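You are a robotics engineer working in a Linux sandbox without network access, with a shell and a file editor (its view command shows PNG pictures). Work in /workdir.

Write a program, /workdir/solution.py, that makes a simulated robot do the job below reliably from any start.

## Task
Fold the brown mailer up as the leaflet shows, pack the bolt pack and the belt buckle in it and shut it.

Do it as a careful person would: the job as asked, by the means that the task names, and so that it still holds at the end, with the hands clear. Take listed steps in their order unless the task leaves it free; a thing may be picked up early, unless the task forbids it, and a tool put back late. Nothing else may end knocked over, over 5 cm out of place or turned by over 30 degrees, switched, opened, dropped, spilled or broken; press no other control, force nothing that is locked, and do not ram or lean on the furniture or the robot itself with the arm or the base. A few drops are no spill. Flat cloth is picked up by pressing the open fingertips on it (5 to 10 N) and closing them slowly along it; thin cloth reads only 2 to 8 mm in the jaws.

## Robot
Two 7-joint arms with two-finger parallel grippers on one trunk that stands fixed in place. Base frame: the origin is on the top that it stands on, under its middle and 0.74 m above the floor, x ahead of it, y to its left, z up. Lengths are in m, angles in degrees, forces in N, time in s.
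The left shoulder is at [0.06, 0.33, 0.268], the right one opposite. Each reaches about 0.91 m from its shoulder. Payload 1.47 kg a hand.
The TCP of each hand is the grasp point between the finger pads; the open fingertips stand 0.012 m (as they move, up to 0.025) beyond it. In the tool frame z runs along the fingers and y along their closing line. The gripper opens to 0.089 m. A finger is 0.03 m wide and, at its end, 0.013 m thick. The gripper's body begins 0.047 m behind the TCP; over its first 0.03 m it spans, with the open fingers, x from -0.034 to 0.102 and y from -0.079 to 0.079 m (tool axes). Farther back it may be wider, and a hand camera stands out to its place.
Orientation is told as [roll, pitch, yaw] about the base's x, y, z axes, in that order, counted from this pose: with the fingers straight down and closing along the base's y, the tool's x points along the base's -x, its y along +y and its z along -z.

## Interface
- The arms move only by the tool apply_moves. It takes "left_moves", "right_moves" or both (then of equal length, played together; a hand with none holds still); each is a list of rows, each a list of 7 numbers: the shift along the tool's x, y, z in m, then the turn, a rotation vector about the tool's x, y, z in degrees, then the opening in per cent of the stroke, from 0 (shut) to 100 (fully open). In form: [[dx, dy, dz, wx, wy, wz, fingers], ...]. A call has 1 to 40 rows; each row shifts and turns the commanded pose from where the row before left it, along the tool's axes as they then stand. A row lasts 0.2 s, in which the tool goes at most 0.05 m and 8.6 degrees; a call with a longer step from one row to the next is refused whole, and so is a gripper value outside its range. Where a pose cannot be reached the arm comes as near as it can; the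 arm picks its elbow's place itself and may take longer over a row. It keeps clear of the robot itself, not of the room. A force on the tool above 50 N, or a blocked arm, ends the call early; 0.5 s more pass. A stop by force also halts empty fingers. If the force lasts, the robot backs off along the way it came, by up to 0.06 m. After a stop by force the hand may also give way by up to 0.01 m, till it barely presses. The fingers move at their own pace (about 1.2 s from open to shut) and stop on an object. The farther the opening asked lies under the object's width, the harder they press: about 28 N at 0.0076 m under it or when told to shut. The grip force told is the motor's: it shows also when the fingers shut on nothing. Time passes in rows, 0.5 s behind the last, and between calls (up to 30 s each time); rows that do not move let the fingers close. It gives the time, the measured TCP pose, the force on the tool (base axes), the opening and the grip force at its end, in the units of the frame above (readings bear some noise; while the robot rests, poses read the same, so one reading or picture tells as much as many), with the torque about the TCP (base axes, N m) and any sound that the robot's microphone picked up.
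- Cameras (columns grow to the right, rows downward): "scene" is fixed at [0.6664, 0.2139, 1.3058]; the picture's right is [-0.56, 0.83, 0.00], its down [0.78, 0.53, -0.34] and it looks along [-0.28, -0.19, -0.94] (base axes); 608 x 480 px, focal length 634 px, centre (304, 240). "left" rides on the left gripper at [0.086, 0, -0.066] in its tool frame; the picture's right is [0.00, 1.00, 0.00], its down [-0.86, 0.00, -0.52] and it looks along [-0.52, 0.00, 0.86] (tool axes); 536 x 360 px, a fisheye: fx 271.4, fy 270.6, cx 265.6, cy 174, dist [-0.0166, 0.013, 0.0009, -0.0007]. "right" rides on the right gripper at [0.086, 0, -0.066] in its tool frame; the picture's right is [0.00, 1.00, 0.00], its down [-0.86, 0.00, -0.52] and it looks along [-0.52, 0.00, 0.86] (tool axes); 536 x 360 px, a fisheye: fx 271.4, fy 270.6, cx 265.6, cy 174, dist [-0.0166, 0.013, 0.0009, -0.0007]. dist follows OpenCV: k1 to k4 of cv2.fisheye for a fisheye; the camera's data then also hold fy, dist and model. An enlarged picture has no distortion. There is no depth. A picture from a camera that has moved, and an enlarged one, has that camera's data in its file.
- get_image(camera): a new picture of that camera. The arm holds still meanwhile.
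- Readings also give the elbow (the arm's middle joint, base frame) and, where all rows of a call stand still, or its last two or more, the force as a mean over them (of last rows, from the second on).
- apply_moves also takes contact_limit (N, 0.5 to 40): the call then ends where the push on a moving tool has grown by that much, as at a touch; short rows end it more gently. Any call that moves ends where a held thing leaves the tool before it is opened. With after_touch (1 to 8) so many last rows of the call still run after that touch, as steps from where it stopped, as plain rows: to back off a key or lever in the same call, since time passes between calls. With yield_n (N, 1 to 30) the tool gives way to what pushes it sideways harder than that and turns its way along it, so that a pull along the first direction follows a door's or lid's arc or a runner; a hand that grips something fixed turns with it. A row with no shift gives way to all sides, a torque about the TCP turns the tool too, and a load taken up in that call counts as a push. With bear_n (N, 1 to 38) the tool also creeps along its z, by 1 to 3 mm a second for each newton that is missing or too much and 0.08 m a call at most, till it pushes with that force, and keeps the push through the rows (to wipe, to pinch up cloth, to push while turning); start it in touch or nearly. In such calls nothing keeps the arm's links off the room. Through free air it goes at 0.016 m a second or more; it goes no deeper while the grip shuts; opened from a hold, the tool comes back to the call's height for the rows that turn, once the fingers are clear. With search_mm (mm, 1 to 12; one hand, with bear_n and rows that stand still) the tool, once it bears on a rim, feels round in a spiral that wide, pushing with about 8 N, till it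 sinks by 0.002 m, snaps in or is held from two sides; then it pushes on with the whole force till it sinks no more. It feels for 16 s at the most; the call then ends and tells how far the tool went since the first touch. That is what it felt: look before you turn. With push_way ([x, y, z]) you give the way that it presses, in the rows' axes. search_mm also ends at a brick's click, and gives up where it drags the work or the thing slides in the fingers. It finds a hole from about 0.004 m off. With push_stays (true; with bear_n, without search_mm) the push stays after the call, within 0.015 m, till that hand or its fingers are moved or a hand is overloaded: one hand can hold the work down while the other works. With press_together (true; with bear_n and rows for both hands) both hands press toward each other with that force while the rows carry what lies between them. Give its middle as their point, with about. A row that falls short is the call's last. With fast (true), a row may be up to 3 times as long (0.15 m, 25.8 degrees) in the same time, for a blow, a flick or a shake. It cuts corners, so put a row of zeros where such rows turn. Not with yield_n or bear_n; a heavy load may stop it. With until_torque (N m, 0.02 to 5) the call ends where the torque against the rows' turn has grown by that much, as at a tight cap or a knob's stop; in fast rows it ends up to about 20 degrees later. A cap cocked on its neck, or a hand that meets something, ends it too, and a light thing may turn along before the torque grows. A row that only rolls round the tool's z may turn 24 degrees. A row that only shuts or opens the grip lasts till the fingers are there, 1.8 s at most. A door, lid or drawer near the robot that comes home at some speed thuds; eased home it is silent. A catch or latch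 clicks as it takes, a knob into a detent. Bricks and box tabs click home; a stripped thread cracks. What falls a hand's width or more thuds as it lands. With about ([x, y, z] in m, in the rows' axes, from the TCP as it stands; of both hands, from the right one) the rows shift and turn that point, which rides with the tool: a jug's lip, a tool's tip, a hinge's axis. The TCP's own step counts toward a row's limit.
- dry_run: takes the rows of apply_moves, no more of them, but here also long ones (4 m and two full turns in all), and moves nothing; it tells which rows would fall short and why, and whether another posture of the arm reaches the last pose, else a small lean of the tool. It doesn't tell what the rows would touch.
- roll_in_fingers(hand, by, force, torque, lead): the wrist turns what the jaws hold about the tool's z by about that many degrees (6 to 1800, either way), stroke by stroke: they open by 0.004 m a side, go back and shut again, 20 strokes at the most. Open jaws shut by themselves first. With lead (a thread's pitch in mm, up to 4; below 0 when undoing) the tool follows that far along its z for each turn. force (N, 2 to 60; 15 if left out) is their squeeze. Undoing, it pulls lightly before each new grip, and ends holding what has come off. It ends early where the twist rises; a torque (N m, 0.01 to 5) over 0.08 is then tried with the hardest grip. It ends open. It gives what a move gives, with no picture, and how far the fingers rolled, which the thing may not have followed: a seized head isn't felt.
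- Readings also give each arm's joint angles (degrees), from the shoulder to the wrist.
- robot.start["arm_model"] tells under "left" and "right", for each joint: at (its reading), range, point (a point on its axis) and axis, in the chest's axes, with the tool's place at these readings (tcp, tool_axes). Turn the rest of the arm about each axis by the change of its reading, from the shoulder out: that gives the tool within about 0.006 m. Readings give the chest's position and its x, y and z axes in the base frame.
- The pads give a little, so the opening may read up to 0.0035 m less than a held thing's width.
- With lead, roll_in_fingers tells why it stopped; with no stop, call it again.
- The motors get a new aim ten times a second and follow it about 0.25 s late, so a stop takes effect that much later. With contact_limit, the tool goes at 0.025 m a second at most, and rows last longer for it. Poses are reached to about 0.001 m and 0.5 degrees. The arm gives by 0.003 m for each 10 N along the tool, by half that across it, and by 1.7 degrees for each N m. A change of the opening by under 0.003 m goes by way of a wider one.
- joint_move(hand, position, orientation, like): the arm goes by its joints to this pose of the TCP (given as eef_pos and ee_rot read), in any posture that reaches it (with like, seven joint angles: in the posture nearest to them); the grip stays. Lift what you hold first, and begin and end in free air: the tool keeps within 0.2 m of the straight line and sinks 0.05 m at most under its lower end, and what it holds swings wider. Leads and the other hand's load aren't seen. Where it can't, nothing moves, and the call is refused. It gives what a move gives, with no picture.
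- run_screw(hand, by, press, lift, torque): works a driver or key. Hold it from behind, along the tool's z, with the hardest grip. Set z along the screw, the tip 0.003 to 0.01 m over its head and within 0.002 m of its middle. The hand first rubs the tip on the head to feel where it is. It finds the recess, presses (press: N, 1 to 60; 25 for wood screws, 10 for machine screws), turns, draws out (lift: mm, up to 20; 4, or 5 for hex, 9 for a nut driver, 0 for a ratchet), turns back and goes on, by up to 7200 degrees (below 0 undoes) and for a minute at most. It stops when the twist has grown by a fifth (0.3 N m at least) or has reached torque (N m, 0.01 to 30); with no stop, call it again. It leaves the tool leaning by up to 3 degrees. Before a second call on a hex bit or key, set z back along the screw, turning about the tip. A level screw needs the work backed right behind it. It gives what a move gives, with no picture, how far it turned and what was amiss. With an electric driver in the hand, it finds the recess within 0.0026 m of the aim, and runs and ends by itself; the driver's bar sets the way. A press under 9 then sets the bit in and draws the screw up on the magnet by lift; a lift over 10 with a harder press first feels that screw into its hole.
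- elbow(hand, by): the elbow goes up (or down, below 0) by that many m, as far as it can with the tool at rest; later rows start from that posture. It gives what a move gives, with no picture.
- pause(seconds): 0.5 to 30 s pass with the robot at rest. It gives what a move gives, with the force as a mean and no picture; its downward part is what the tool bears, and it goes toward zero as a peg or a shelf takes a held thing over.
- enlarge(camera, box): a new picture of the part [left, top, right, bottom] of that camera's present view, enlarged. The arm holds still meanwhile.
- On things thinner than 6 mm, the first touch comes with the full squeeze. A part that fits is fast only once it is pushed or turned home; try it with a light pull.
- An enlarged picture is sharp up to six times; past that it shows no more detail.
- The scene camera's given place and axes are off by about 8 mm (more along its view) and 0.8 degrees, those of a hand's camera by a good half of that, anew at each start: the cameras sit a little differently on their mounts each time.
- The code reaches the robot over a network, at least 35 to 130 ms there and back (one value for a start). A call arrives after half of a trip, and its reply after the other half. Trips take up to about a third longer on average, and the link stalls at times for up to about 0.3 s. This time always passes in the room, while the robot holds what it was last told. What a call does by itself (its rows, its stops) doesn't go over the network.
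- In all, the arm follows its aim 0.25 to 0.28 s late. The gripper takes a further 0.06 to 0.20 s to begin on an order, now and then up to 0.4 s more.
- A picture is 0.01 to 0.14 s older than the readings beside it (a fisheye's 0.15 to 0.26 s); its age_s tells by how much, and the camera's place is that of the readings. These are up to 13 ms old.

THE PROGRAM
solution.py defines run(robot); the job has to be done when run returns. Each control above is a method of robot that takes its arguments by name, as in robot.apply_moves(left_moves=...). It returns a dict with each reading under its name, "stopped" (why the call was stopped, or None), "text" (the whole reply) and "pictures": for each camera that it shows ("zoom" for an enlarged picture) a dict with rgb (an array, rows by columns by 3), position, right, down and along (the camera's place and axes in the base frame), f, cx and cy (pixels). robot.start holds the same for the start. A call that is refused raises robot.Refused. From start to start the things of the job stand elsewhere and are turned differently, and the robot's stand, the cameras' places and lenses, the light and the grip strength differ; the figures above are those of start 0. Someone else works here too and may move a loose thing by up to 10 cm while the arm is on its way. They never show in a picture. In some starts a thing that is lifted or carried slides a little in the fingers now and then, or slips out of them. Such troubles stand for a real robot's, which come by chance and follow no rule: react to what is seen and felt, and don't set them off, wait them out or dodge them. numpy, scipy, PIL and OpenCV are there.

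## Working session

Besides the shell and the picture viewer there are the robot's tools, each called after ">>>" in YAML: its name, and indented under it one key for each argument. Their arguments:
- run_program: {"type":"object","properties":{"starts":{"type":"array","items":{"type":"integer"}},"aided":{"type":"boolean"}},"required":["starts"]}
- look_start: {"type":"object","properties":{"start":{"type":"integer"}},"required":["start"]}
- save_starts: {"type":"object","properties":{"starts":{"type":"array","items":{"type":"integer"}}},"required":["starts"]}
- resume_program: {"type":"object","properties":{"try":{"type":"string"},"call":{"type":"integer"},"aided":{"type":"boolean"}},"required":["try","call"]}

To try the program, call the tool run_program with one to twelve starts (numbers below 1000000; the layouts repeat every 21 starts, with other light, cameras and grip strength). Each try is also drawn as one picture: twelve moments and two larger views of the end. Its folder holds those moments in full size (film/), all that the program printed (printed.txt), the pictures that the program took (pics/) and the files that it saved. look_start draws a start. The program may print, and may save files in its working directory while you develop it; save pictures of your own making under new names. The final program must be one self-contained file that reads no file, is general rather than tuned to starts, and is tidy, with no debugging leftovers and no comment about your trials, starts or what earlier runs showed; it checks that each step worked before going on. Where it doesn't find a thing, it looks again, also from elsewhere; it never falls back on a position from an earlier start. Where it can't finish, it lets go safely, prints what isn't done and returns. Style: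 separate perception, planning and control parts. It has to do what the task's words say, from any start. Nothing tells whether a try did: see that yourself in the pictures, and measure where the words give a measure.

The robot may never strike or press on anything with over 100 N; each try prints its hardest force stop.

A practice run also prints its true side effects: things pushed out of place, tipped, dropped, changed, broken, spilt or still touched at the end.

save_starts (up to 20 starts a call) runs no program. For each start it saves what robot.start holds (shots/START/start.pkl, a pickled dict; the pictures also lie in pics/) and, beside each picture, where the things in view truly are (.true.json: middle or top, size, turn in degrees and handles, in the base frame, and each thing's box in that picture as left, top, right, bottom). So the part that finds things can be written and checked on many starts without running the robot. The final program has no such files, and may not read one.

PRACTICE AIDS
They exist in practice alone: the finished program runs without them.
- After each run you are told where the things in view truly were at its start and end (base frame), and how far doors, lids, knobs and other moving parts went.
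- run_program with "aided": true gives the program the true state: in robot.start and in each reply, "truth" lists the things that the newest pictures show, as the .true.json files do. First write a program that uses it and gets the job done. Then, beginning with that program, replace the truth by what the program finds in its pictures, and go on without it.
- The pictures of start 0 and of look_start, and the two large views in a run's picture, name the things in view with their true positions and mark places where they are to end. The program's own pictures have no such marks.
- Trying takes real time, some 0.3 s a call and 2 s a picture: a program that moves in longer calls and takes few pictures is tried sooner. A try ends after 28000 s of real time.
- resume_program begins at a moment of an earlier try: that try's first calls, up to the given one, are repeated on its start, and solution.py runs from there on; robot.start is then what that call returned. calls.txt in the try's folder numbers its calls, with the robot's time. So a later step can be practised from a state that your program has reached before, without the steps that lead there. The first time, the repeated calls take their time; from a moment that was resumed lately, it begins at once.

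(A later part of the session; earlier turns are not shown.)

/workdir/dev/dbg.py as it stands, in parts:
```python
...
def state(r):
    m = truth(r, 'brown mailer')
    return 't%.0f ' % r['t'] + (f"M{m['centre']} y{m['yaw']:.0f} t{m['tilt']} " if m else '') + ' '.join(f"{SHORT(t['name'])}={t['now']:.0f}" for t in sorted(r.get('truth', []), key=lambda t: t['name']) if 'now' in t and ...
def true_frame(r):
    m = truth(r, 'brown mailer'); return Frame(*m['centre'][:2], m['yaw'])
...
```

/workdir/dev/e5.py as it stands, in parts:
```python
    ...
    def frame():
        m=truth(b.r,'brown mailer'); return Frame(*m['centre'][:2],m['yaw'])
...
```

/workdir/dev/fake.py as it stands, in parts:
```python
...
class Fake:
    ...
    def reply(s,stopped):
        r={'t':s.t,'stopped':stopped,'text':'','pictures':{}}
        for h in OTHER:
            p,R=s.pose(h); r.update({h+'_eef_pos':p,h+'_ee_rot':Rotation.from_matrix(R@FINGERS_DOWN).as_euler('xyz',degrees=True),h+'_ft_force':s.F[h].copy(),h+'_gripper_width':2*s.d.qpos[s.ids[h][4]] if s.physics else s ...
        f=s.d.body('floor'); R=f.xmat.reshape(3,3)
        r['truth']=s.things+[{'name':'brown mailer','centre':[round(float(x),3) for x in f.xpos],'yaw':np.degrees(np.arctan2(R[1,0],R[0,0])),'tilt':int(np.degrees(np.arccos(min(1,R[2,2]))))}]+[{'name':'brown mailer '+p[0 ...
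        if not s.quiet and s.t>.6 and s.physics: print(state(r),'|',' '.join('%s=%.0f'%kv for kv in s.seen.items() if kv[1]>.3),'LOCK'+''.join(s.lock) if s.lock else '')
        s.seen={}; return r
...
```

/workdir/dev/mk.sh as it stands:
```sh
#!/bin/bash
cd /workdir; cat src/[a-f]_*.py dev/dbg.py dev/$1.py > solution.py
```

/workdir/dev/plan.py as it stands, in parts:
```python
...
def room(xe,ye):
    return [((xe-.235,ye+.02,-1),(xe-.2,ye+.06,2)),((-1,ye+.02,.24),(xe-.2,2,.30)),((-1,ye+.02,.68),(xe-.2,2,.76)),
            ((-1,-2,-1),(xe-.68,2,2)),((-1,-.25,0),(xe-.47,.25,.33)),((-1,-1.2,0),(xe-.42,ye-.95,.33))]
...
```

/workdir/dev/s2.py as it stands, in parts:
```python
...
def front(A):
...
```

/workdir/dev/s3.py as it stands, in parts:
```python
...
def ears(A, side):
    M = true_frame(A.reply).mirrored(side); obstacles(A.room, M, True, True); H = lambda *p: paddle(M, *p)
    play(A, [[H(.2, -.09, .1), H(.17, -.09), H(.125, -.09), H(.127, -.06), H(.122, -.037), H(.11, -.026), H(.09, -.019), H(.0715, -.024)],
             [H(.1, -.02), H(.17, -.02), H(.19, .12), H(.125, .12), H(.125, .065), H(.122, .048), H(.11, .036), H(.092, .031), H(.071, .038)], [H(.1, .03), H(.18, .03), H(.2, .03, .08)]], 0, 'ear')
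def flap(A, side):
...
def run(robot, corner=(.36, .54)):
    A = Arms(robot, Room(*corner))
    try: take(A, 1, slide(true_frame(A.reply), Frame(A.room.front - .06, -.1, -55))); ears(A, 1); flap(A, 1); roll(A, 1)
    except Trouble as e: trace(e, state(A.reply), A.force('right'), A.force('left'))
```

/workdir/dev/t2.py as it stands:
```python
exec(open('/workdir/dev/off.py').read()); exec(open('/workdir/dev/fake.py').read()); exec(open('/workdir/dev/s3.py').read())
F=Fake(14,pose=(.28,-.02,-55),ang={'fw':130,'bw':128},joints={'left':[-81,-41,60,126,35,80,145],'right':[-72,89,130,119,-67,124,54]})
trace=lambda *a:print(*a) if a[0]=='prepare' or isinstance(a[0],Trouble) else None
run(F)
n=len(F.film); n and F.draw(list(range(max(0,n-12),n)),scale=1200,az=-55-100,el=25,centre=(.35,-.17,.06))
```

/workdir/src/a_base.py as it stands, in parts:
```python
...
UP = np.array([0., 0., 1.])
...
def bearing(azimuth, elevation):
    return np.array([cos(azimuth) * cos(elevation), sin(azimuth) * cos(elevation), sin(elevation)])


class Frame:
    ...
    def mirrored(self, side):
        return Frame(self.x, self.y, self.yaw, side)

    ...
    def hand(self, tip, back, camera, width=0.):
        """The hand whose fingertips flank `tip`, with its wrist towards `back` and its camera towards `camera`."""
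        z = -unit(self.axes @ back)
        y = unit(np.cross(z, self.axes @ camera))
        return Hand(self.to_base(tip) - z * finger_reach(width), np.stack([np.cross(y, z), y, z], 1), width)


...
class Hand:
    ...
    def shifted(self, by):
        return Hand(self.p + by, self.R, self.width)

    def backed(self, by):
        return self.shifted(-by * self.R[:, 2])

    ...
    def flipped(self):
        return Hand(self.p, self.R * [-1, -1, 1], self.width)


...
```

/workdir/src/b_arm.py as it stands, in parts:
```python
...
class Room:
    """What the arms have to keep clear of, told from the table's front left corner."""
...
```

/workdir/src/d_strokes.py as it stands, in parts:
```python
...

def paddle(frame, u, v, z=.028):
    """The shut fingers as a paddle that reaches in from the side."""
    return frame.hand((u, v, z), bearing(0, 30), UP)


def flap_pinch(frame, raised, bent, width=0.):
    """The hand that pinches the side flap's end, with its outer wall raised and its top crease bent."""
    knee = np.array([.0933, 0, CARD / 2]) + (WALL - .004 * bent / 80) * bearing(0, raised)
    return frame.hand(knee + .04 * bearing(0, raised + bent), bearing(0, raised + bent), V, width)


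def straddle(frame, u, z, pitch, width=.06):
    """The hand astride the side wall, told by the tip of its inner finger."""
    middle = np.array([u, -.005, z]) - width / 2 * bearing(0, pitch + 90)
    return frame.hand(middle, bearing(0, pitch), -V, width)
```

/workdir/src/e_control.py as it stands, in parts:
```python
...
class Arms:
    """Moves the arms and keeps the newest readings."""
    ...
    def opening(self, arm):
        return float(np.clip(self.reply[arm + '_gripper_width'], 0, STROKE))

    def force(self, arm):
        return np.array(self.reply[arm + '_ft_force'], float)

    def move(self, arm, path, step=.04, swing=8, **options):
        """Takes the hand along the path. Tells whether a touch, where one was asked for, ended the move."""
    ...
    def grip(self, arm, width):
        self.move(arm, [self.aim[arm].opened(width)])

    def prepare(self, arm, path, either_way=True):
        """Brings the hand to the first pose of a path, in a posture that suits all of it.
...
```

```bash
cd /workdir && ls pics runs/021_start14 runs/021_start14/pics runs/021_start14/film && cat runs/021_start14/log.txt && cat runs/021_start14/printed.txt | tail -30
```

```text
pics:
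a.png
blank.png
leaf1.png
leaf11.png
leaf8.png
m0.png
m12.png
m18.png
m6.png

runs/021_start14:
calls.txt
film
film.png
log.txt
pics
printed.txt
solution.py

runs/021_start14/film:
00_0s.png
01_17s.png
02_28s.png
03_46s.png
04_59s.png
05_82s.png
06_94s.png
07_111s.png
08_124s.png
09_158s.png
10_176s.png
11_203s.png

runs/021_start14/pics:
133_right.json
133_right.png
135_right.json
135_right.png
137_right.json
137_right.png
141_right.json
141_right.png
143_right.json
143_right.png
145_right.json
145_right.png
prepare right [ -88.   42.   76.  139.    5.   72. -128.] 0.023 1
ear [ 0.3  0.3 -0.5] t133 M[0.276, -0.015, 0.003] y-55 t2 bw=58 fw=88
ear [-1.4 -1.1 -1.2] t134 M[0.277, -0.014, 0.003] y-54 t2 bw=58 fw=88 rfe=13
ear [-0.9 -0.7  0. ] t135 M[0.276, -0.014, 0.003] y-55 t2 bw=58 fw=88 rfe=73
ear [ 0.  -1.4  0.4] t136 M[0.276, -0.015, 0.003] y-55 t2 bw=58 fw=88 rfe=106
ear [ 1.5 -1.2  0. ] t137 M[0.276, -0.015, 0.003] y-55 t2 bw=58 fw=88 rfe=138
ear [0.2 0.1 1. ] t140 M[0.276, -0.015, 0.003] y-55 t2 bw=58 fw=88 rfe=70
ear [-0.3 -0.2 -0.2] t144 M[0.276, -0.015, 0.003] y-55 t2 bw=58 fw=88 rfe=70
ear [0.9 1.4 0.5] t145 M[0.276, -0.017, 0.003] y-56 t1 bw=82 fw=89 rbe=13 rfe=70
ear [ 1.5 -0.1  0.6] t147 M[0.276, -0.016, 0.003] y-55 t1 bw=92 fw=89 rbe=68 rfe=70
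ear [-0.2 -0.9  0.3] t148 M[0.276, -0.015, 0.003] y-55 t2 bw=78 fw=88 rbe=104 rfe=70
ear [-0.3 -0.1  0.6] t149 M[0.276, -0.015, 0.003] y-55 t2 bw=60 fw=88 rbe=136 rfe=70
ear [ 0.6 -0.4  0.9] t151 M[0.276, -0.015, 0.003] y-55 t2 bw=56 fw=88 rbe=68 rfe=70
ear [ 0.6  0.2 -0.1] t158 M[0.276, -0.016, 0.003] y-55 t1 bw=92 fw=88 l=2 rbe=68 rfe=70 rlw=3
ear [-0.3 -0.3 -1.3] t161 M[0.276, -0.015, 0.003] y-55 t2 bw=61 fw=88 l=1 rbe=68 rfe=70 rlw=2
lean t162 M[0.276, -0.015, 0.004] y-55 t2 bw=58 fw=66 rbe=68 rfe=69 rlw=1
prepare right [-50.  60.  42. 102.  24.  97. -47.] 0.028 1
bend [ 0.9  0.9 -0.5] 0.0301 t170 M[0.276, -0.015, 0.003] y-55 t2 bw=58 fw=66 rbe=68 rfe=69 
bend [-0.4 -0.3  0.1] 0.0030 t171 M[0.276, -0.015, 0.004] y-55 t1 bw=57 fw=68 rbe=68 rfe=69 riw=1 row=-2 
bend [ 2.  -3.1  1.2] 0.0030 t176 M[0.275, -0.014, 0.004] y-55 t0 bw=57 fw=68 rbe=68 rfe=69 riw=64 rlw=1 row=12 rwt=15 
bend [ 1.2 -2.4  1. ] 0.0030 t178 M[0.275, -0.014, 0.003] y-55 t1 bw=57 fw=68 rbe=68 rfe=70 riw=36 rlw=1 row=50 rwt=5 
bend [ 1.1 -1.5  2.2] 0.0030 t179 M[0.276, -0.015, 0.003] y-55 t1 bw=55 fw=68 rbe=83 rfe=85 riw=13 rlw=1 row=79 rwt=-2 
bend [ 1.2 -1.6  2. ] 0.0028 t181 M[0.276, -0.015, 0.003] y-55 t1 bw=55 fw=68 rbe=68 rfe=69 riw=34 rlw=1 row=44 rwt=2 
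bend [0.3 0.2 0.3] 0.0399 t182 M[0.276, -0.015, 0.003] y-55 t2 bw=55 fw=66 rbe=68 rfe=69 riw=30 rlw=1 row=38 rwt=2 
bend [0.  0.1 0.3] 0.0399 t183 M[0.276, -0.015, 0.003] y-55 t2 bw=55 fw=66 rbe=68 rfe=69 riw=30 rlw=1 row=36 rwt=1 
prepare right [-48.  81.  72.  87. 164. -81. -15.] 0.014 3
roll [-0.2  0.   0.6] 0.0600 t192 M[0.276, -0.015, 0.003] y-55 t2 bw=55 fw=66 rbe=68 rfe=69 riw=30 row=36 rwt=1 
roll [ 1.   0.  -0.1] 0.0600 t194 M[0.276, -0.015, 0.003] y-55 t2 bw=55 fw=66 rbe=70 rfe=75 riw=34 rlw=1 row=60 rwt=3 
roll [ 1.1 -0.9  0.3] 0.0600 t195 M[0.276, -0.015, 0.003] y-55 t2 bw=54 fw=67 rbe=83 rfe=85 riw=37 rlw=1 row=80 rwt=4 
lean t197 M[0.276, -0.015, 0.003] y-55 t2 bw=54 fw=87 rbe=82 rfe=88 riw=40 rlw=1 row=78 rwt=5
roll [ 1.2 -1.7  1.5] 0.0600 t198 M[0.276, -0.014, 0.003] y-55 t2 bw=54 fw=87 rbe=91 rfe=90 riw=46 rlw=1 row=90 rwt=8 
roll [ 0.8 -1.9  2.5] 0.0604 t199 M[0.276, -0.014, 0.003] y-55 t2 bw=54 fw=87 rbe=91 rfe=90 riw=66 rlw=1 row=90 rwt=15 
roll [ 0.3 -0.6  2.2] 0.0602 t200 M[0.277, -0.015, 0.003] y-55 t2 bw=54 fw=87 rbe=91 rfe=90 riw=87 rlw=1 row=90 rwt=14 
the right arm did not get through: it fell short t203 M[0.277, -0.013, 0.003] y-55 t1 bw=55 fw=88 rbe=89 rfe=89 riw=102 rlw=1 row=89 rwt=10
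```

View /workdir/start0/pics/000_scene.png

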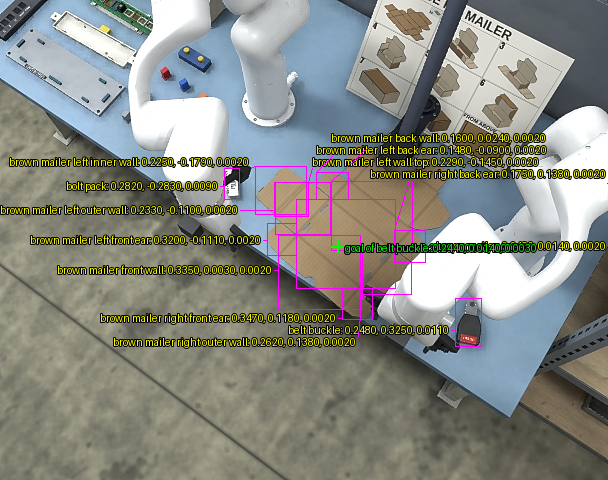

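View /workdir/pics/leaf1.png

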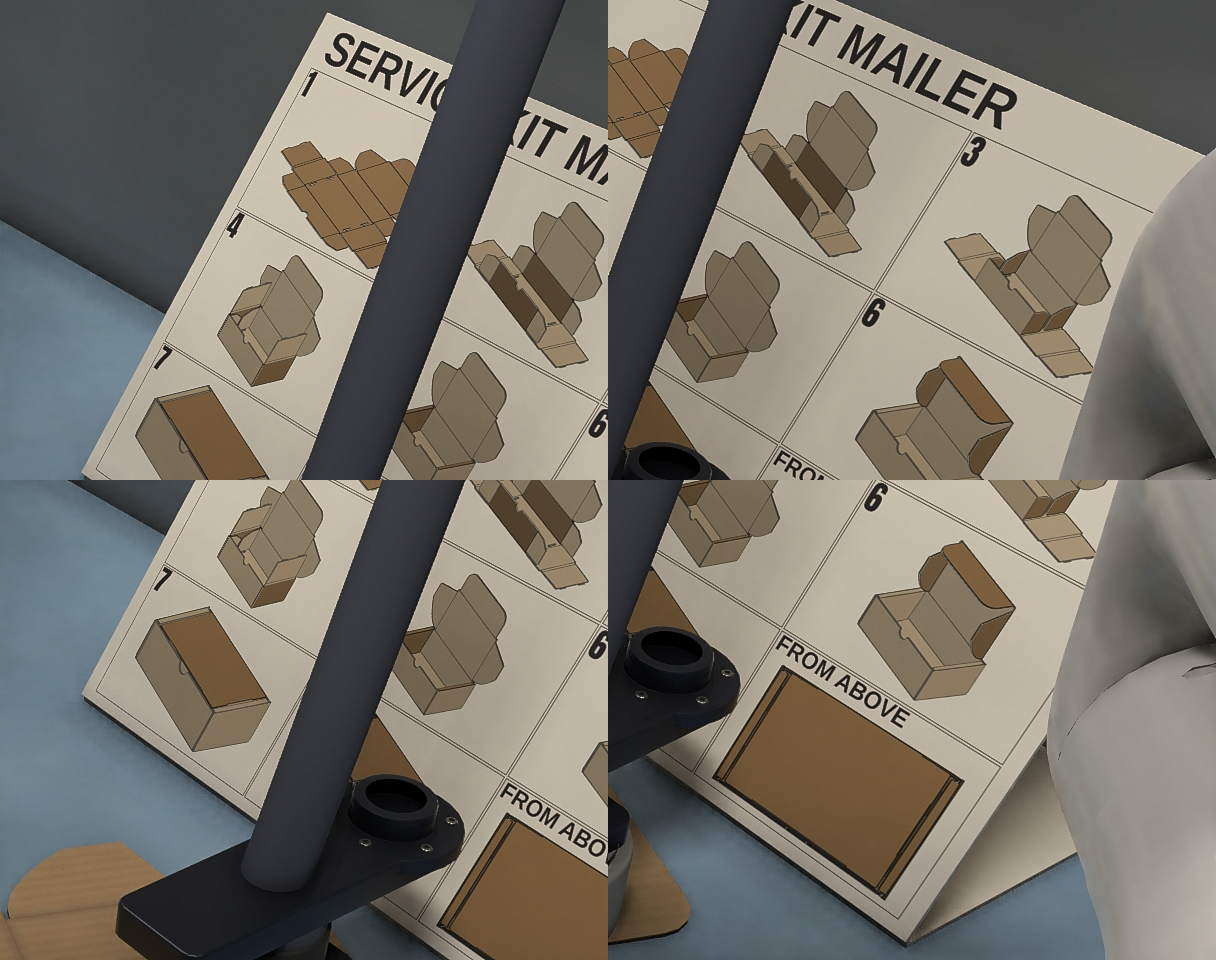

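View /workdir/runs/021_start14/film/11_203s.png

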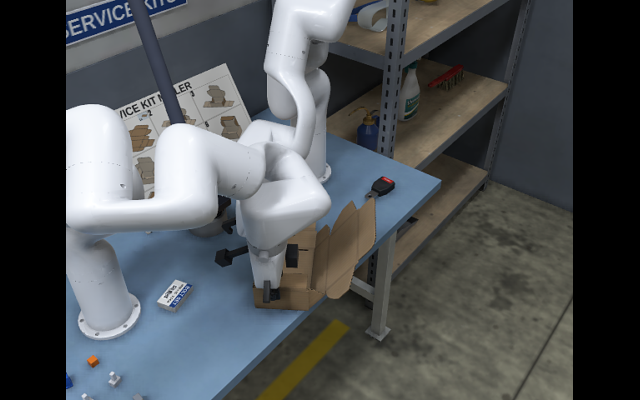

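```bash
cd /workdir && python - <<'E'
import re
s=open('src/d_strokes.py').read()
s=s.replace('''def paddle(frame, u, v, z=.028):
    """The shut fingers as a paddle that reaches in from the side."""
    return frame.hand((u, v, z), bearing(0, 30), UP)''','''def paddle(frame, u, v, z=.028, roll=0):
    """The shut fingers as a paddle that reaches in from the side, its camera rolled towards the front."""
    return frame.hand((u, v, z), bearing(0, 33), bearing(-90, 90 - roll))''')
open('src/d_strokes.py','w').write(s)
s=open('dev/s3.py').read()
s=s.replace("H(.19, .12), H(.125, .12), H(.125, .065)","H(.19, .115, .026, 18), H(.125, .115, .026, 18), H(.125, .065)")
open('dev/s3.py','w').write(s)
E
time python dev/t2.py 2>&1 | tail -40
```

```text
prepare left [-41.  20. 126. 147. -45.  57.  61.] 0.005 3
t4 M[0.28, -0.02, 0.002] y-55 t0 bw=59 fw=64 |  
t6 M[0.28, -0.02, 0.002] y-55 t0 bw=59 fw=64 |  
t7 M[0.28, -0.02, 0.002] y-55 t0 bw=58 fw=72 | l.pad+1:fw=10 l.pad-1:fw=10 
t11 M[0.3, -0.1, 0.003] y-55 t0 bw=59 fw=89 | l.pad+1:fw=25 l.pad-1:fw=30 l.f+1:fw=20 
prepare right [ -97.   67.   81.  128.  -20.   86. -112.] 0.032 1
t17 M[0.3, -0.1, 0.003] y-55 t1 bw=59 fw=89 low=1 | l.pad+1:fw=21 l.pad-1:fw=27 l.f+1:fw=23 
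t22 M[0.3, -0.101, 0.003] y-55 t0 bw=59 fw=89 rfe=135 | l.pad+1:fw=29 l.pad-1:fw=32 l.f+1:fw=10 l.f-1:fw=10 r.f+1:rfe=3 r.f-1:rfe=4 r.pad-1:rfe=1 
t30 M[0.3, -0.1, 0.002] y-55 t0 bw=58 fw=89 rbe=131 rfe=68 rlw=42 | l.pad+1:fw=33 l.pad-1:fw=30 r.f-1:rfe=2 r.f+1:rfe=1 l.f+1:fw=23 l.f-1:fw=13 r.f-1:rbe=10 r.cam:rlw=29 r.f+1:rbe=4 r.pad+1:rbe=1 r.pad-1:rbe=1 
t34 M[0.3, -0.1, 0.003] y-55 t0 bw=59 fw=90 rbe=67 rfe=68 rlw=44 | l.pad+1:fw=30 l.pad-1:fw=35 r.f+1:rbe=2 l.f-1:fw=11 l.f+1:fw=22 r.f-1:rbe=1 
t35 M[0.3, -0.101, 0.003] y-55 t0 bw=58 fw=68 rbe=67 rfe=67 rlw=44 | l.pad+1:fw=24 l.pad-1:fw=28 
prepare right [-59.  72.  50.  87.  12. 108. -39.] 0.040 1
t38 M[0.3, -0.101, 0.003] y-55 t0 bw=58 fw=68 low=1 rbe=67 rfe=67 rlw=44 | l.pad+1:fw=13 l.pad-1:fw=18 
t41 M[0.3, -0.102, 0.003] y-55 t0 bw=58 fw=68 low=1 rbe=67 rfe=67 rlw=44 | l.pad+1:fw=23 l.pad-1:fw=28 
t42 M[0.3, -0.102, 0.003] y-56 t0 bw=58 fw=68 rbe=67 rfe=67 rlw=44 row=-2 | l.pad+1:fw=14 l.pad-1:fw=14 r.pad+1:riw=7 r.pad-1:riw=8 
t47 M[0.298, -0.099, 0.003] y-55 t0 bw=59 fw=69 rbe=67 rfe=67 riw=11 rlw=44 row=11 rwt=69 | l.pad+1:fw=16 l.pad-1:fw=21 r.pad+1:riw=18 r.pad-1:riw=16 
t49 M[0.299, -0.099, 0.003] y-55 t0 bw=57 fw=69 rbe=82 rfe=84 riw=-3 rlw=44 row=78 rwt=15 | l.pad+1:fw=24 l.pad-1:fw=26 r.pad+1:riw=16 r.pad-1:riw=16 
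t51 M[0.299, -0.1, 0.002] y-55 t0 bw=59 fw=69 rbe=68 rfe=69 riw=5 rlw=44 row=43 rwt=33 | l.pad+1:fw=23 l.pad-1:fw=20 r.pad+1:riw=14 r.pad-1:riw=16 
t51 M[0.3, -0.1, 0.002] y-55 t0 bw=57 fw=68 rbe=67 rfe=68 riw=5 rlw=44 row=36 rwt=32 | l.pad+1:fw=17 l.pad-1:fw=17 r.pad+1:riw=8 r.pad-1:riw=7 
t53 M[0.3, -0.1, 0.002] y-55 t0 bw=58 fw=68 rbe=67 rfe=68 riw=5 rlw=44 row=36 rwt=32 | l.pad+1:fw=22 l.pad-1:fw=26 
prepare right [-56.  41.  44. 106.  14.  89. 131.] 0.030 1
t57 M[0.3, -0.1, 0.002] y-55 t0 bw=57 fw=68 rbe=67 rfe=67 riw=5 rlw=44 row=36 rwt=32 | l.pad+1:fw=14 l.pad-1:fw=18 
t60 M[0.299, -0.1, 0.002] y-55 t0 bw=57 fw=68 rbe=75 rfe=79 riw=10 rlw=44 row=67 rwt=51 | l.f+1:fw=12 l.pad+1:fw=32 l.pad-1:fw=28 l.f-1:fw=11 r.f+1:riw=2 
t62 M[0.299, -0.1, 0.002] y-55 t0 bw=59 fw=89 rbe=74 rfe=87 riw=11 rlw=44 row=63 rwt=55 | l.pad+1:fw=10 l.pad-1:fw=17 r.f+1:riw=1 r.pad+1:riw=1 
t63 M[0.299, -0.1, 0.002] y-55 t0 bw=57 fw=89 rbe=94 rfe=89 riw=14 rlw=44 row=88 rwt=59 | l.pad+1:fw=14 l.pad-1:fw=17 r.f+1:riw=1 r.pad+1:riw=3 
t65 M[0.299, -0.1, 0.002] y-55 t0 bw=59 fw=89 rbe=97 rfe=90 riw=37 rlw=44 row=90 rwt=57 | l.pad+1:fw=22 l.pad-1:fw=19 r.pad+1:riw=3 
t65 M[0.299, -0.1, 0.002] y-55 t0 bw=60 fw=89 rbe=95 rfe=90 riw=61 rlw=44 row=90 rwt=50 | l.pad+1:fw=16 l.pad-1:fw=17 r.pad+1:riw=4 
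t66 M[0.299, -0.1, 0.002] y-55 t0 bw=61 fw=89 rbe=90 rfe=89 riw=72 rlw=44 row=88 rwt=52 | l.pad+1:fw=12 l.pad-1:fw=11 r.pad+1:riw=3 
t67 M[0.299, -0.1, 0.002] y-55 t0 bw=61 fw=89 rbe=90 rfe=90 riw=102 rlw=44 row=89 rwt=43 | l.pad+1:fw=21 l.pad-1:fw=21 r.pad+1:riw=4 r.pad-1:row=6 
t68 M[0.3, -0.101, 0.002] y-55 t0 bw=61 fw=89 rbe=89 rfe=90 riw=114 rlw=44 row=89 rwt=40 | l.pad+1:fw=9 l.pad-1:fw=10 r.pad+1:riw=7 r.pad-1:row=16 
t69 M[0.302, -0.103, 0.002] y-56 t0 bw=62 fw=89 rbe=89 rfe=90 riw=118 rlw=44 row=89 rwt=41 | l.pad+1:fw=19 l.pad-1:fw=15 r.pad-1:row=17 r.pad+1:riw=24 r.f+1:riw=10 
t70 M[0.302, -0.103, 0.002] y-56 t0 bw=62 fw=89 rbe=89 rfe=90 riw=112 rlw=44 row=89 rwt=43 | l.pad+1:fw=16 l.pad-1:fw=15 r.pad-1:row=14 r.f+1:riw=4 r.pad+1:riw=18 
t71 M[0.3, -0.101, 0.002] y-55 t0 bw=59 fw=89 rbe=68 rfe=85 riw=60 rlw=44 row=41 rwt=33 | l.pad+1:fw=26 l.pad-1:fw=29 r.f+1:riw=2 r.pad+1:riw=15 r.pad-1:rwt=2 r.pad-1:riw=1 
real	0m20.675s
user	0m20.338s
sys	0m0.388s
```

```bash
cd /workdir && python - <<'E'
s=open('dev/s3.py').read()
s=s.replace("H(.19, .115, .026, 18), H(.125, .115, .026, 18), H(.125, .065), H(.122, .048), H(.11, .036), H(.092, .031), H(.071, .038)], [H(.1, .03), H(.18, .03), H(.2, .03, .08)]]","B(.19, .115), B(.125, .115), B(.125, .063), B(.122, .046), B(.11, .034), B(.092, .029), B(.071, .036)], [B(.1, .028), B(.18, .028), B(.2, .028, .08)]]")
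s=s.replace("H = lambda *p: paddle(M, *p)\n","H = lambda *p: paddle(M, *p); B = lambda *p: paddle(M, *p, roll=28)\n")
open('dev/s3.py','w').write(s)
E
time python dev/t2.py 2>&1 | sed -n 6,11p; dev/mk.sh s3
```

```text
prepare right [ -97.   67.   81.  128.  -20.   86. -112.] 0.032 1
t17 M[0.3, -0.1, 0.003] y-55 t1 bw=59 fw=89 low=1 | l.pad+1:fw=21 l.pad-1:fw=27 l.f+1:fw=23 
t22 M[0.3, -0.101, 0.003] y-55 t0 bw=59 fw=89 rfe=135 | l.pad+1:fw=29 l.pad-1:fw=32 l.f+1:fw=10 l.f-1:fw=10 r.f+1:rfe=3 r.f-1:rfe=4 r.pad-1:rfe=1 
t30 M[0.301, -0.098, 0.006] y-54 t2 bw=82 fw=91 low=1 l=1 rbe=131 rfe=68 rlw=2 | l.pad+1:fw=33 l.pad-1:fw=38 r.f-1:rfe=2 r.f+1:rfe=1 l.f+1:fw=23 l.f-1:fw=13 r.f-1:rbe=4 r.f+1:rbe=3 r.pad+1:rbe=1 r.pad-1:rbe=1 r.knuckle:rlw=7 
t34 M[0.301, -0.101, 0.004] y-55 t1 bw=58 fw=90 low=1 rbe=65 rfe=68 | l.pad+1:fw=25 l.pad-1:fw=30 r.knuckle:rlw=4 r.f+1:rbe=6 
t35 M[0.3, -0.102, 0.003] y-55 t1 bw=58 fw=68 low=1 rbe=65 rfe=68 | l.pad+1:fw=16 l.pad-1:fw=21 
real	0m20.597s
user	0m19.910s
sys	0m0.707s
```

```bash
cd /workdir && python - <<'E'
s=open('dev/s3.py').read()
s=s.replace("B(.11, .034), B(.092, .029), B(.071, .036)], [B(.1, .028), B(.18, .028), B(.2, .028, .08)]]","H(.11, .035, .028, 20), H(.092, .03, .028, 8), H(.071, .038)], [H(.1, .03), H(.18, .03), H(.2, .03, .08)]]")
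open('dev/s3.py','w').write(s)
E
time python dev/t2.py 2>&1 | sed -n 6,11p; dev/mk.sh s3
```

```text
prepare right [ -97.   67.   81.  128.  -20.   86. -112.] 0.032 1
t17 M[0.3, -0.1, 0.003] y-55 t1 bw=59 fw=89 low=1 | l.pad+1:fw=21 l.pad-1:fw=27 l.f+1:fw=23 
t22 M[0.3, -0.101, 0.003] y-55 t0 bw=59 fw=89 rfe=135 | l.pad+1:fw=29 l.pad-1:fw=32 l.f+1:fw=10 l.f-1:fw=10 r.f+1:rfe=3 r.f-1:rfe=4 r.pad-1:rfe=1 
t30 M[0.3, -0.1, 0.003] y-55 t0 bw=59 fw=89 rbe=116 rfe=68 | l.pad+1:fw=33 l.pad-1:fw=30 r.f-1:rfe=2 r.f+1:rfe=1 l.f+1:fw=23 l.f-1:fw=13 r.f-1:rbe=4 r.f+1:rbe=5 r.pad+1:rbe=0 r.pad-1:rbe=1 
t31 M[0.3, -0.1, 0.002] y-55 t0 bw=54 fw=89 rbe=130 rfe=68 | l.pad+1:fw=23 l.pad-1:fw=28 r.f+1:rbe=3 
t35 M[0.301, -0.101, 0.003] y-55 t0 bw=59 fw=90 rbe=65 rfe=68 | l.f+1:fw=23 l.pad+1:fw=31 l.pad-1:fw=29 r.f+1:rbe=3 r.f-1:rbe=1 r.pad+1:rbe=1 
real	0m21.837s
user	0m21.665s
sys	0m0.388s
```

>>> resume_program:
  try: "019_start14"
  call: 66
  aided: true

```text
start 14: the program ran to its end; ended at 111 s after 0 calls; force stops 0; side effects: none; picture: runs/023_start14/film.png
truly, at the start (base frame, m): brown mailer middle [0.216, 0.062, 0.002], turned 71.0 degrees; bolt pack middle [0.129, -0.211, 0.009], turned -74.0 degrees; brown mailer inside top [0.213, 0.063, 0.003], turned 71.0 degrees; belt buckle middle [0.263, 0.376, 0.011], turned 87.0 degrees; brown mailer front wall middle [0.299, 0.033, 0.002], turned to 0.0 degrees (shut 90.0, open 0.0); brown mailer left front ear middle [0.261, -0.075, 0.002], turned to -0.0 degrees (shut 90.0, open 0.0); brown mailer right front ear middle [0.336, 0.142, 0.002], turned to -0.0 degrees (shut 90.0, open 0.0); brown mailer left outer wall middle [0.175, -0.056, 0.002], turned to -0.0 degrees (shut 90.0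, open 0.0); brown mailer left wall top middle [0.164, -0.089, 0.002], turned to 0.0 degrees (shut 90.0, open 0.0); brown mailer left inner wall middle [0.153, -0.122, 0.002], turned to 0.0 degrees (shut 90.0, open 0.0); brown mailer right outer wall middle [0.257, 0.18, 0.002], turned to -0.0 degrees (shut 90.0, open 0.0); brown mailer right inner wall middle [0.28, 0.245, 0.002], turned to 0.0 degrees (shut 90.0, open 0.0); brown mailer right wall top middle [0.269, 0.213, 0.002], turned to 0.0 degrees (shut 90.0, open 0.0); brown mailer back wall middle [0.133, 0.091, 0.002], turned to -0.0 degrees (shut 90.0, open 0.0); brown mailer left back ear middle [0.097, -0.018, 0.002], turned to 0.0 degrees (shut 90.0, open 0.0); brown mailer right back ear middle [0.172, 0.199, 0.002], turned to 0.0 degrees (shut 90.0, open 0.0)
truly, at the end (base frame, m): brown mailer middle [0.274, -0.017, 0.002], turned -56.0 degrees; bolt pack middle [0.129, -0.211, 0.009], turned -74.0 degrees; brown mailer inside top [0.277, -0.015, 0.003], turned -56.0 degrees; belt buckle middle [0.263, 0.376, 0.011], turned 87.0 degrees; brown mailer right lid wing middle [0.425, -0.041, 0.106], turned to 0.3 degrees (shut 90.0, open 0.0); brown mailer right back ear middle [0.397, -0.072, 0.028], turned to 0.1 degrees (shut 90.0, open 0.0); brown mailer left front ear middle [0.152, 0.039, 0.029], turned to 0.0 degrees (shut 90.0, open 0.0); brown mailer right inner wall middle [0.384, -0.177, 0.002], turned to -0.0 degrees (shut 90.0, open 0.0); brown mailer right wall top middle [0.364, -0.149, 0.002], turned to 0.0 degrees (shut 90.0, open 0.0); brown mailer left inner wall middle [0.164, 0.143, 0.002], turned to -0.0 degrees (shut 90.0, open 0.0); brown mailer left wall top middle [0.184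, 0.115, 0.002], turned to -0.0 degrees (shut 90.0, open 0.0); brown mailer right outer wall middle [0.345, -0.12, 0.002], turned to 0.1 degrees (shut 90.0, open 0.0); brown mailer left outer wall middle [0.203, 0.086, 0.002], turned to 0.1 degrees (shut 90.0, open 0.0); brown mailer lid middle [0.366, 0.046, 0.106], turned to 1.3 degrees (shut 90.0, open 0.0); brown mailer left lid wing middle [0.306, 0.133, 0.106], turned to 0.1 degrees (shut 90.0, open 0.0); brown mailer left back ear middle [0.267, 0.118, 0.028], turned to 0.1 degrees (shut 90.0, open 0.0)
truly, parts that move: brown mailer front wall turns from 90 (shut) to 0 (open) degrees: 0 at the start, -0.1 to 130.7 on the way, 64.7 at the end; brown mailer left front ear turns from 90 (shut) to 0 (open) degrees: -0 at the start, -0 to -0 on the way, 0 at the end; brown mailer right front ear turns from 90 (shut) to 0 (open) degrees: -0 at the start, -0 to 0.1 on the way, 0.1 at the end; brown mailer left outer wall turns from 90 (shut) to 0 (open) degrees: -0 at the start, -0 to 0.2 on the way, 0.1 at the end; brown mailer left wall top turns from 90 (shut) to 0 (open) degrees: 0 at the start, 0 to 0 on the way, -0 at the end; brown mailer left inner wall turns from 90 (shut) to 0 (open) degrees: 0 at the start, 0 to 0 on the way, -0 at the end; brown mailer right outer wall turns from 90 (shut) to 0 (open) degrees: -0 at the start, -0 to 0.6 on the way, 0.1 at the end; brown mailer right inner wall turns from 90 (shut) to 0 (open) degrees: 0 at the start, 0 to 0 on the way, -0 at the end
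```

```bash
cd /workdir && cat runs/023_start14/log.txt; tail -12 runs/019_start14/calls.txt | head -0; sed -n 60,75p runs/019_start14/calls.txt | cut -c1-150; cat runs/019_start14/log.txt | sed -n 30,60p
```

```text
the left arm finds no way to its work t111 M[0.274, -0.017, 0.002] y-56 t0 l=1 [-0.4  0.5  0.1] [ 0.4 -0.3  0.4]
60 99.4 s apply_moves
61 101.8 s apply_moves
62 103.2 s apply_moves
63 105.4 s apply_moves
64 108.9 s apply_moves
65 110.3 s apply_moves
66 111.3 s apply_moves
67 113.1 s joint_move
68 117.8 s joint_move
69 119.2 s joint_move
70 120.8 s apply_moves
71 122.7 s apply_moves
72 124.5 s apply_moves
73 125.8 s apply_moves
74 129.7 s joint_move
75 131.8 s apply_moves
at t92 M[0.281, -0.022, 0.002] y-55 t0 fw=65 [-0.2  0.3  0. ]
grip 0.0028 [ 1.  -0.1  0.9] t94 M[0.281, -0.022, 0.002] y-55 t0 fw=65
fold 0.0028 [ 3.8  1.3 -0.6] [-2.9  2.5 14.9] t94 M[0.281, -0.022, 0.002] y-55 t0 bw=8 fw=65 l=2
fold 0.0028 [ 3.3  0.2 -3.6] [-3.4  3.4 16.2] t96 M[0.281, -0.022, 0.002] y-55 t0 bw=27 fw=65 l=4
fold 0.0028 [ 4.  -0.9 -0.7] [-3.4  2.1 15. ] t98 M[0.281, -0.022, 0.002] y-55 t0 bw=78 fw=65 l=2
fold 0.0028 [-0.2  0.   3. ] [ 0.  -0.1  0. ] t103 M[0.269, -0.027, 0.002] y-56 t0 bw=87 l=13
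fold 0.0028 [-1.1 -0.3  2.1] [ 0.9  0.  -0.2] t105 M[0.278, -0.021, 0.002] y-54 t0 fw=64 l=3 rlw=1
fold 0.0028 [-0.7 -0.2  1.6] [ 0.4 -1.2 -0.7] t109 M[0.279, -0.021, 0.002] y-55 t0 bw=72 l=1
free t111 M[0.279, -0.021, 0.002] y-56 t0 l=1
prepare left [  16.  -11.   63.  139.   -5.   52. -155.] 0.031 3
grip 0.0028 [0.1 1.1 0.7] t124 M[0.28, -0.021, 0.002] y-56 t0 bw=62 fw=75
carried [-0.6 -0.3  0.9] t126 M[0.28, -0.021, 0.003] y-55 t2 bw=59 fw=88
prepare right [ -88.   43.   75.  138.    4.   73. -128.] 0.040 1
ear [-0.6  0.8 -0.8] t135 M[0.28, -0.021, 0.003] y-55 t2 bw=59 fw=88
ear [-0.7 -0.1 -0.2] t136 M[0.281, -0.02, 0.003] y-55 t2 bw=59 fw=88 rfe=13
ear [-0.2 -1.5  0.3] t137 M[0.28, -0.02, 0.003] y-55 t2 bw=59 fw=88 rfe=72
ear [-1.1 -0.9 -0.1] t138 M[0.28, -0.02, 0.003] y-55 t2 bw=59 fw=88 rfe=106
ear [ 0.5  0.4 -0.4] t139 M[0.28, -0.021, 0.003] y-55 t2 bw=59 fw=88 rfe=134
ear [-0.3  0.6 -0.1] t142 M[0.28, -0.021, 0.003] y-55 t2 bw=59 fw=88 rfe=68
ear [ 0.1 -0.6  0.9] t146 M[0.28, -0.021, 0.003] y-55 t2 bw=59 fw=88 rfe=68
ear [1.9 0.3 0. ] t148 M[0.279, -0.022, 0.003] y-56 t1 bw=84 fw=89 rbe=13 rfe=68
ear [1.4 0.3 0.4] t149 M[0.28, -0.021, 0.003] y-55 t1 bw=93 fw=89 rbe=68 rfe=68
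ear [ 1.  -0.9 -0.3] t150 M[0.28, -0.02, 0.003] y-55 t1 bw=80 fw=88 rbe=105 rfe=68
ear [-0.5 -1.   1. ] t151 M[0.28, -0.02, 0.003] y-55 t2 bw=62 fw=88 rbe=131 rfe=68
ear [-0.1 -0.4  0.4] t153 M[0.28, -0.021, 0.003] y-55 t2 bw=59 fw=88 rbe=66 rfe=68
ear [-0.1  0.5  0.3] t160 M[0.28, -0.021, 0.003] y-55 t1 bw=92 fw=88 l=2 rbe=66 rfe=68 rlw=3
ear [-0.1 -0.2  0. ] t163 M[0.28, -0.021, 0.003] y-55 t2 bw=63 fw=88 l=1 rbe=66 rfe=68 rlw=2
```

```bash
cd /workdir && sed -i 's/try: take(A, 1, slide(true_frame(A.reply), Frame(A.room.front - .06, -.1, -55))); ears/try: take(A, 1); ears/' dev/s3.py && python dev/t2.py 2>&1 | grep -v '^t' ; dev/mk.sh s3
```

```text
  why -0.001 [ -30.   27.  117.  146.  -52.   62. -115.] [ -23.   16.  109.  146.  -49.   55. -115.] J6min 14 J4 146-159 lim 5 fix6=-0.001@10/11:s-3 fix7=0.014@9/11:s7
  why -0.001 [ -33.   24.  120.  146.  -49.   60. -116.] [ -22.   16.  109.  146.  -50.   56. -114.] J6min 14 J4 146-159 lim 5 fix6=-0.001@10/11:s-3 fix7=0.014@9/11:s7
```

```bash
cd /workdir && cat > dev/s4.py <<'E'
def obstacles(room, M, walls=False, lid=False):
    room.work = [(M, ((-.145, -.11, -1), (.145, .11, .07)))] * walls + [(M, ((-.14, .09, -1), (.14, .2, .2)))] * lid
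def play(A, parts, width, name, look=False, either=False, arm='right'):
    flat = sum([w for w in parts if not callable(w)], []); flip = A.prepare(arm, flat, either)[0] is not flat[0]; A.grip(arm, width)
    for w in parts:
        if callable(w): w(); continue
        A.move(arm, [h.flipped() for h in w] if flip else w, step=.012, swing=5); trace(name, np.round(A.force(arm), 1), '%.4f' % A.opening(arm), state(A.reply), 'CLICK' if 'click' in A.reply['text'] else '')
        if look and hasattr(A.robot, 'enlarge'): A.robot.get_image(camera=arm)
def hold(A, side):
    M = true_frame(A.reply).mirrored(side); obstacles(A.room, M, True, True)
    pin = A.prepare('left', [M.hand((-.05, -.005, .003 + z), bearing(-170, 72), -V, 0) for z in (.13, .004)]); A.grip('left', 0); A.move('left', pin); A.pin('left', 15); trace('pin', A.force('left'))
def ears(A, side):
    M = true_frame(A.reply).mirrored(side); obstacles(A.room, M, True, True); H = lambda *p: paddle(M, *p)
    S = [(.19, .115, .028, 28), (.125, .115, .028, 28), (.125, .063, .028, 28), (.122, .046, .028, 28), (.11, .035, .028, 20), (.092, .03, .028, 8), (.071, .038, .028, 0), (.1, .03, .028, 0), (.18, .03, .028, 0)]
    Fr = [H(u, -v + .002, z) for u, v, z, r in S]; B = [H(*s) for s in S]
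    play(A, [[H(.2, -.115, .1)] + Fr[:7], Fr[7:] + B[:7], B[7:] + [H(.2, .03, .08)]], 0, 'ear')
def flap(A, side):
    M = true_frame(A.reply).mirrored(side); obstacles(A.room, M, True, True); P = lambda *a: flap_pinch(M, *a)
    play(A, [[P(0, 0, .03).backed(.05).shifted((0, 0, .1)), P(0, 0, .03).backed(.05), P(0, 0, .03)], [P(0, 0)], [P(a / 8, a) for a in range(10, 81, 10)], [P(a, 90 - a) for a in range(20, 81, 10)],
             [P(60, 28), P(42, 38)], [P(42, 38, .04)], [P(42, 38, .04).backed(.06)]], .03, 'bend', either=True)
def roll(A, side):
    M = true_frame(A.reply).mirrored(side); obstacles(A.room, M, True, True); H = lambda *a: straddle(M, *a)
    play(A, [[H(.23, .13, 28), H(.205, .066, 28), H(.16, .072, 28), H(.13, .08, 32), H(.1, .087, 38)], [H(.075, .086, 43), H(.058, .08, 47)], [H(.049, .066, 60)], [H(.05, .055, 70, .054)], [H(.052, .046, 78, .048)], [H(.062, .032, 85, .036)], [H(.072, .027, 85, .025)], [H(.09, .025, 85, 0)], [H(.075, .025, 85, .03)], [H(.075, .1, 85, .03)]], .06, 'roll', True, True)
def run(robot, corner=(.36, .54)):
    A = Arms(robot, Room(*corner))
    try: hold(A, 1); ears(A, 1); flap(A, 1); roll(A, 1)
    except Trouble as e: trace(e, state(A.reply), A.force('right'), A.force('left'))
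E
sed -i 's/s3.py/s4.py/' dev/t2.py; python dev/t2.py; dev/mk.sh s4
```

```text
prepare left [-24.  27. 106. 137. 128. -48. -28.] 0.040 2
t6 M[0.28, -0.02, 0.002] y-55 t0 bw=59 fw=64 |  
t7 M[0.28, -0.02, 0.002] y-55 t0 bw=59 fw=64 |  
t9 M[0.28, -0.02, 0.002] y-55 t0 bw=60 fw=64 | l.f-1:f=20 
prepare right [-101.   67.   84.  142.  -20.   76. -107.] 0.030 1
t14 M[0.28, -0.02, 0.002] y-55 t0 bw=60 fw=64 | l.f-1:f=20 
t20 M[0.28, -0.02, 0.002] y-55 t0 bw=60 fw=66 rfe=135 | l.f-1:f=24 l.pad+1:f=2 r.f+1:rfe=7 r.pad+1:rfe=1 r.f-1:rfe=4 r.pad-1:rfe=1 
t28 M[0.28, -0.02, 0.002] y-55 t0 bw=63 fw=64 rbe=101 rfe=67 | l.pad+1:f=3 l.f-1:f=26 r.f-1:rfe=2 r.f+1:rfe=0 r.f-1:rbe=4 l.cam:llw=1 r.f+1:rbe=2 r.pad+1:rbe=1 r.pad-1:rbe=1 
t29 M[0.28, -0.02, 0.002] y-55 t0 bw=58 fw=64 rbe=131 rfe=67 | l.pad+1:f=2 l.f-1:f=23 r.f+1:rbe=3 
t33 M[0.28, -0.02, 0.002] y-55 t0 bw=60 fw=64 rbe=65 rfe=67 | l.pad+1:f=3 l.f-1:f=25 r.f+1:rbe=2 r.f-1:rbe=1 
prepare right [-64.  79.  61. 101.   5.  93. -30.] 0.034 1
t35 M[0.28, -0.02, 0.001] y-55 t0 bw=60 fw=64 rbe=65 rfe=67 | l.pad+1:f=3 l.f-1:f=19 
t39 M[0.28, -0.02, 0.002] y-55 t0 bw=60 fw=64 rbe=65 rfe=67 | l.pad+1:f=3 l.f-1:f=25 
t39 M[0.28, -0.02, 0.002] y-55 t0 bw=60 fw=64 rbe=65 rfe=67 | l.pad+1:f=1 l.f-1:f=25 r.pad+1:riw=7 r.pad-1:riw=7 
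t45 M[0.279, -0.018, 0.002] y-55 t0 bw=59 fw=64 rbe=65 rfe=67 riw=5 row=10 rwt=75 | l.pad+1:f=3 l.f-1:f=21 r.pad+1:riw=18 r.pad-1:riw=17 
t47 M[0.279, -0.018, 0.002] y-55 t0 bw=56 fw=61 rbe=82 rfe=83 riw=-4 row=77 rwt=17 | l.f-1:f=20 r.pad+1:riw=17 r.pad-1:riw=17 
t48 M[0.279, -0.019, 0.002] y-55 t0 bw=59 fw=64 rbe=67 rfe=69 riw=1 row=42 rwt=37 | l.pad+1:f=1 l.f-1:f=19 r.pad+1:riw=13 r.pad-1:riw=15 
t49 M[0.279, -0.019, 0.002] y-55 t0 bw=60 fw=64 rbe=66 rfe=68 riw=1 row=37 rwt=36 | l.pad+1:f=1 l.f-1:f=22 r.pad+1:riw=9 r.pad-1:riw=9 
t50 M[0.279, -0.019, 0.002] y-55 t0 bw=60 fw=64 rbe=65 rfe=67 riw=1 row=36 rwt=35 | l.pad+1:f=2 l.f-1:f=25 
  why -0.001 [-54.  37.  49. 117.  19.  80. 133.] [-28. -30.  66. 147.  41.  54. 152.] J6min 39 J4 117-150 lim 23 other=-0.001@12/18:s3
  why -0.001 [-52.  36.  47. 117.  20.  81. 132.] [-25. -27.  63. 147.  38.  52. 155.] J6min 36 J4 117-150 lim 19 other=-0.001@12/18:s3
the right arm finds no way to its work t50 M[0.279, -0.019, 0.002] y-55 t0 bw=60 fw=64 rbe=65 rfe=67 riw=1 row=36 rwt=35 [ 0.0008 -0.0011  0.0078] [-0.3224  0.1569 19.2457]
```

```bash
cd /workdir && sed -i 's/M.hand((-.05, -.005, .003 + z), bearing(-170, 72), -V, 0) for z in (.13, .004)/M.hand((-.07, -.005, .003 + z), bearing(180, 55), UP, 0) for z in (.13, .012)/' dev/s4.py; sed -i 's/M.hand((-.07, -.005, .003 + z), bearing(180, 55), UP, 0)/M.hand((-.07, -.005, .003 + z), bearing(180, 60), -V, 0)/' dev/s4.py; python dev/t2.py | cut -c1-220 | tail -16; dev/mk.sh s4
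```

```text
t35 M[0.281, -0.021, 0.002] y-55 t0 bw=57 fw=64 rbe=65 rfe=68 | l.f-1:f=9 l.cam:llw=1 
t38 M[0.281, -0.021, 0.002] y-55 t0 bw=57 fw=64 rbe=65 rfe=68 | l.f-1:f=10 l.cam:llw=1 
t39 M[0.281, -0.021, 0.002] y-55 t0 bw=57 fw=64 rbe=65 rfe=68 | l.f-1:f=9 l.cam:llw=1 r.pad+1:riw=7 r.pad-1:riw=7 
t44 M[0.28, -0.019, 0.002] y-55 t0 bw=57 fw=64 rbe=65 rfe=68 riw=6 row=10 rwt=75 | l.f-1:f=14 l.cam:llw=1 r.pad+1:riw=17 r.pad-1:riw=17 r.f+1:riw=2 
t46 M[0.28, -0.019, 0.002] y-55 t0 bw=56 fw=61 rbe=82 rfe=83 riw=-4 row=77 rwt=17 | l.f-1:f=16 r.pad+1:riw=17 r.pad-1:riw=17 l.cam:llw=0 
t48 M[0.28, -0.019, 0.002] y-55 t0 bw=57 fw=64 rbe=66 rfe=69 riw=2 row=41 rwt=37 | l.f-1:f=16 r.pad+1:riw=14 r.pad-1:riw=18 l.cam:llw=0 
t48 M[0.28, -0.02, 0.002] y-55 t0 bw=57 fw=64 rbe=65 rfe=68 riw=2 row=36 rwt=36 | l.f-1:f=9 r.pad+1:riw=7 r.pad-1:riw=7 
t50 M[0.28, -0.02, 0.002] y-55 t0 bw=57 fw=64 rbe=65 rfe=68 riw=2 row=36 rwt=35 | l.f-1:f=9 
prepare right [-75.  71.  77. 117. -14.  79. -17.] 0.030 1
t51 M[0.28, -0.02, 0.002] y-55 t0 bw=57 fw=64 rbe=65 rfe=68 riw=2 row=36 rwt=35 | l.f-1:f=9 
t55 M[0.28, -0.02, 0.002] y-55 t0 bw=56 fw=61 rbe=75 rfe=77 riw=5 row=67 rwt=54 | l.f-1:f=11 l.cam:llw=1 r.f-1:riw=2 
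t57 M[0.28, -0.02, 0.002] y-55 t0 bw=55 fw=61 rbe=101 rfe=100 riw=8 row=93 rwt=56 | l.f-1:f=16 r.f-1:riw=2 r.pad-1:riw=4 
t58 M[0.28, -0.02, 0.002] y-55 t0 bw=57 fw=62 rbe=110 rfe=111 riw=33 row=98 rwt=51 | l.f-1:f=16 r.pad-1:riw=6 
t59 M[0.28, -0.021, 0.002] y-56 t0 bw=59 fw=61 llw=-2 rbe=110 rfe=112 riw=64 row=100 rwt=36 | l.f-1:f=9 r.pad-1:riw=8 l.cam:llw=2 
t60 M[0.281, -0.021, 0.001] y-57 t0 bw=60 fw=61 rbe=109 rfe=110 riw=76 row=100 rwt=30 | l.f-1:f=19 l.cam:llw=4 r.f-1:riw=10 r.pad-1:riw=21 
the right arm did not get through: it fell short t60 M[0.281, -0.021, 0.001] y-57 t0 bw=60 fw=61 rbe=109 rfe=110 riw=76 row=100 rwt=30 [ 0.1817 -2.0615 42.5564] [-0.5794 -1.0583 17.3448]
```

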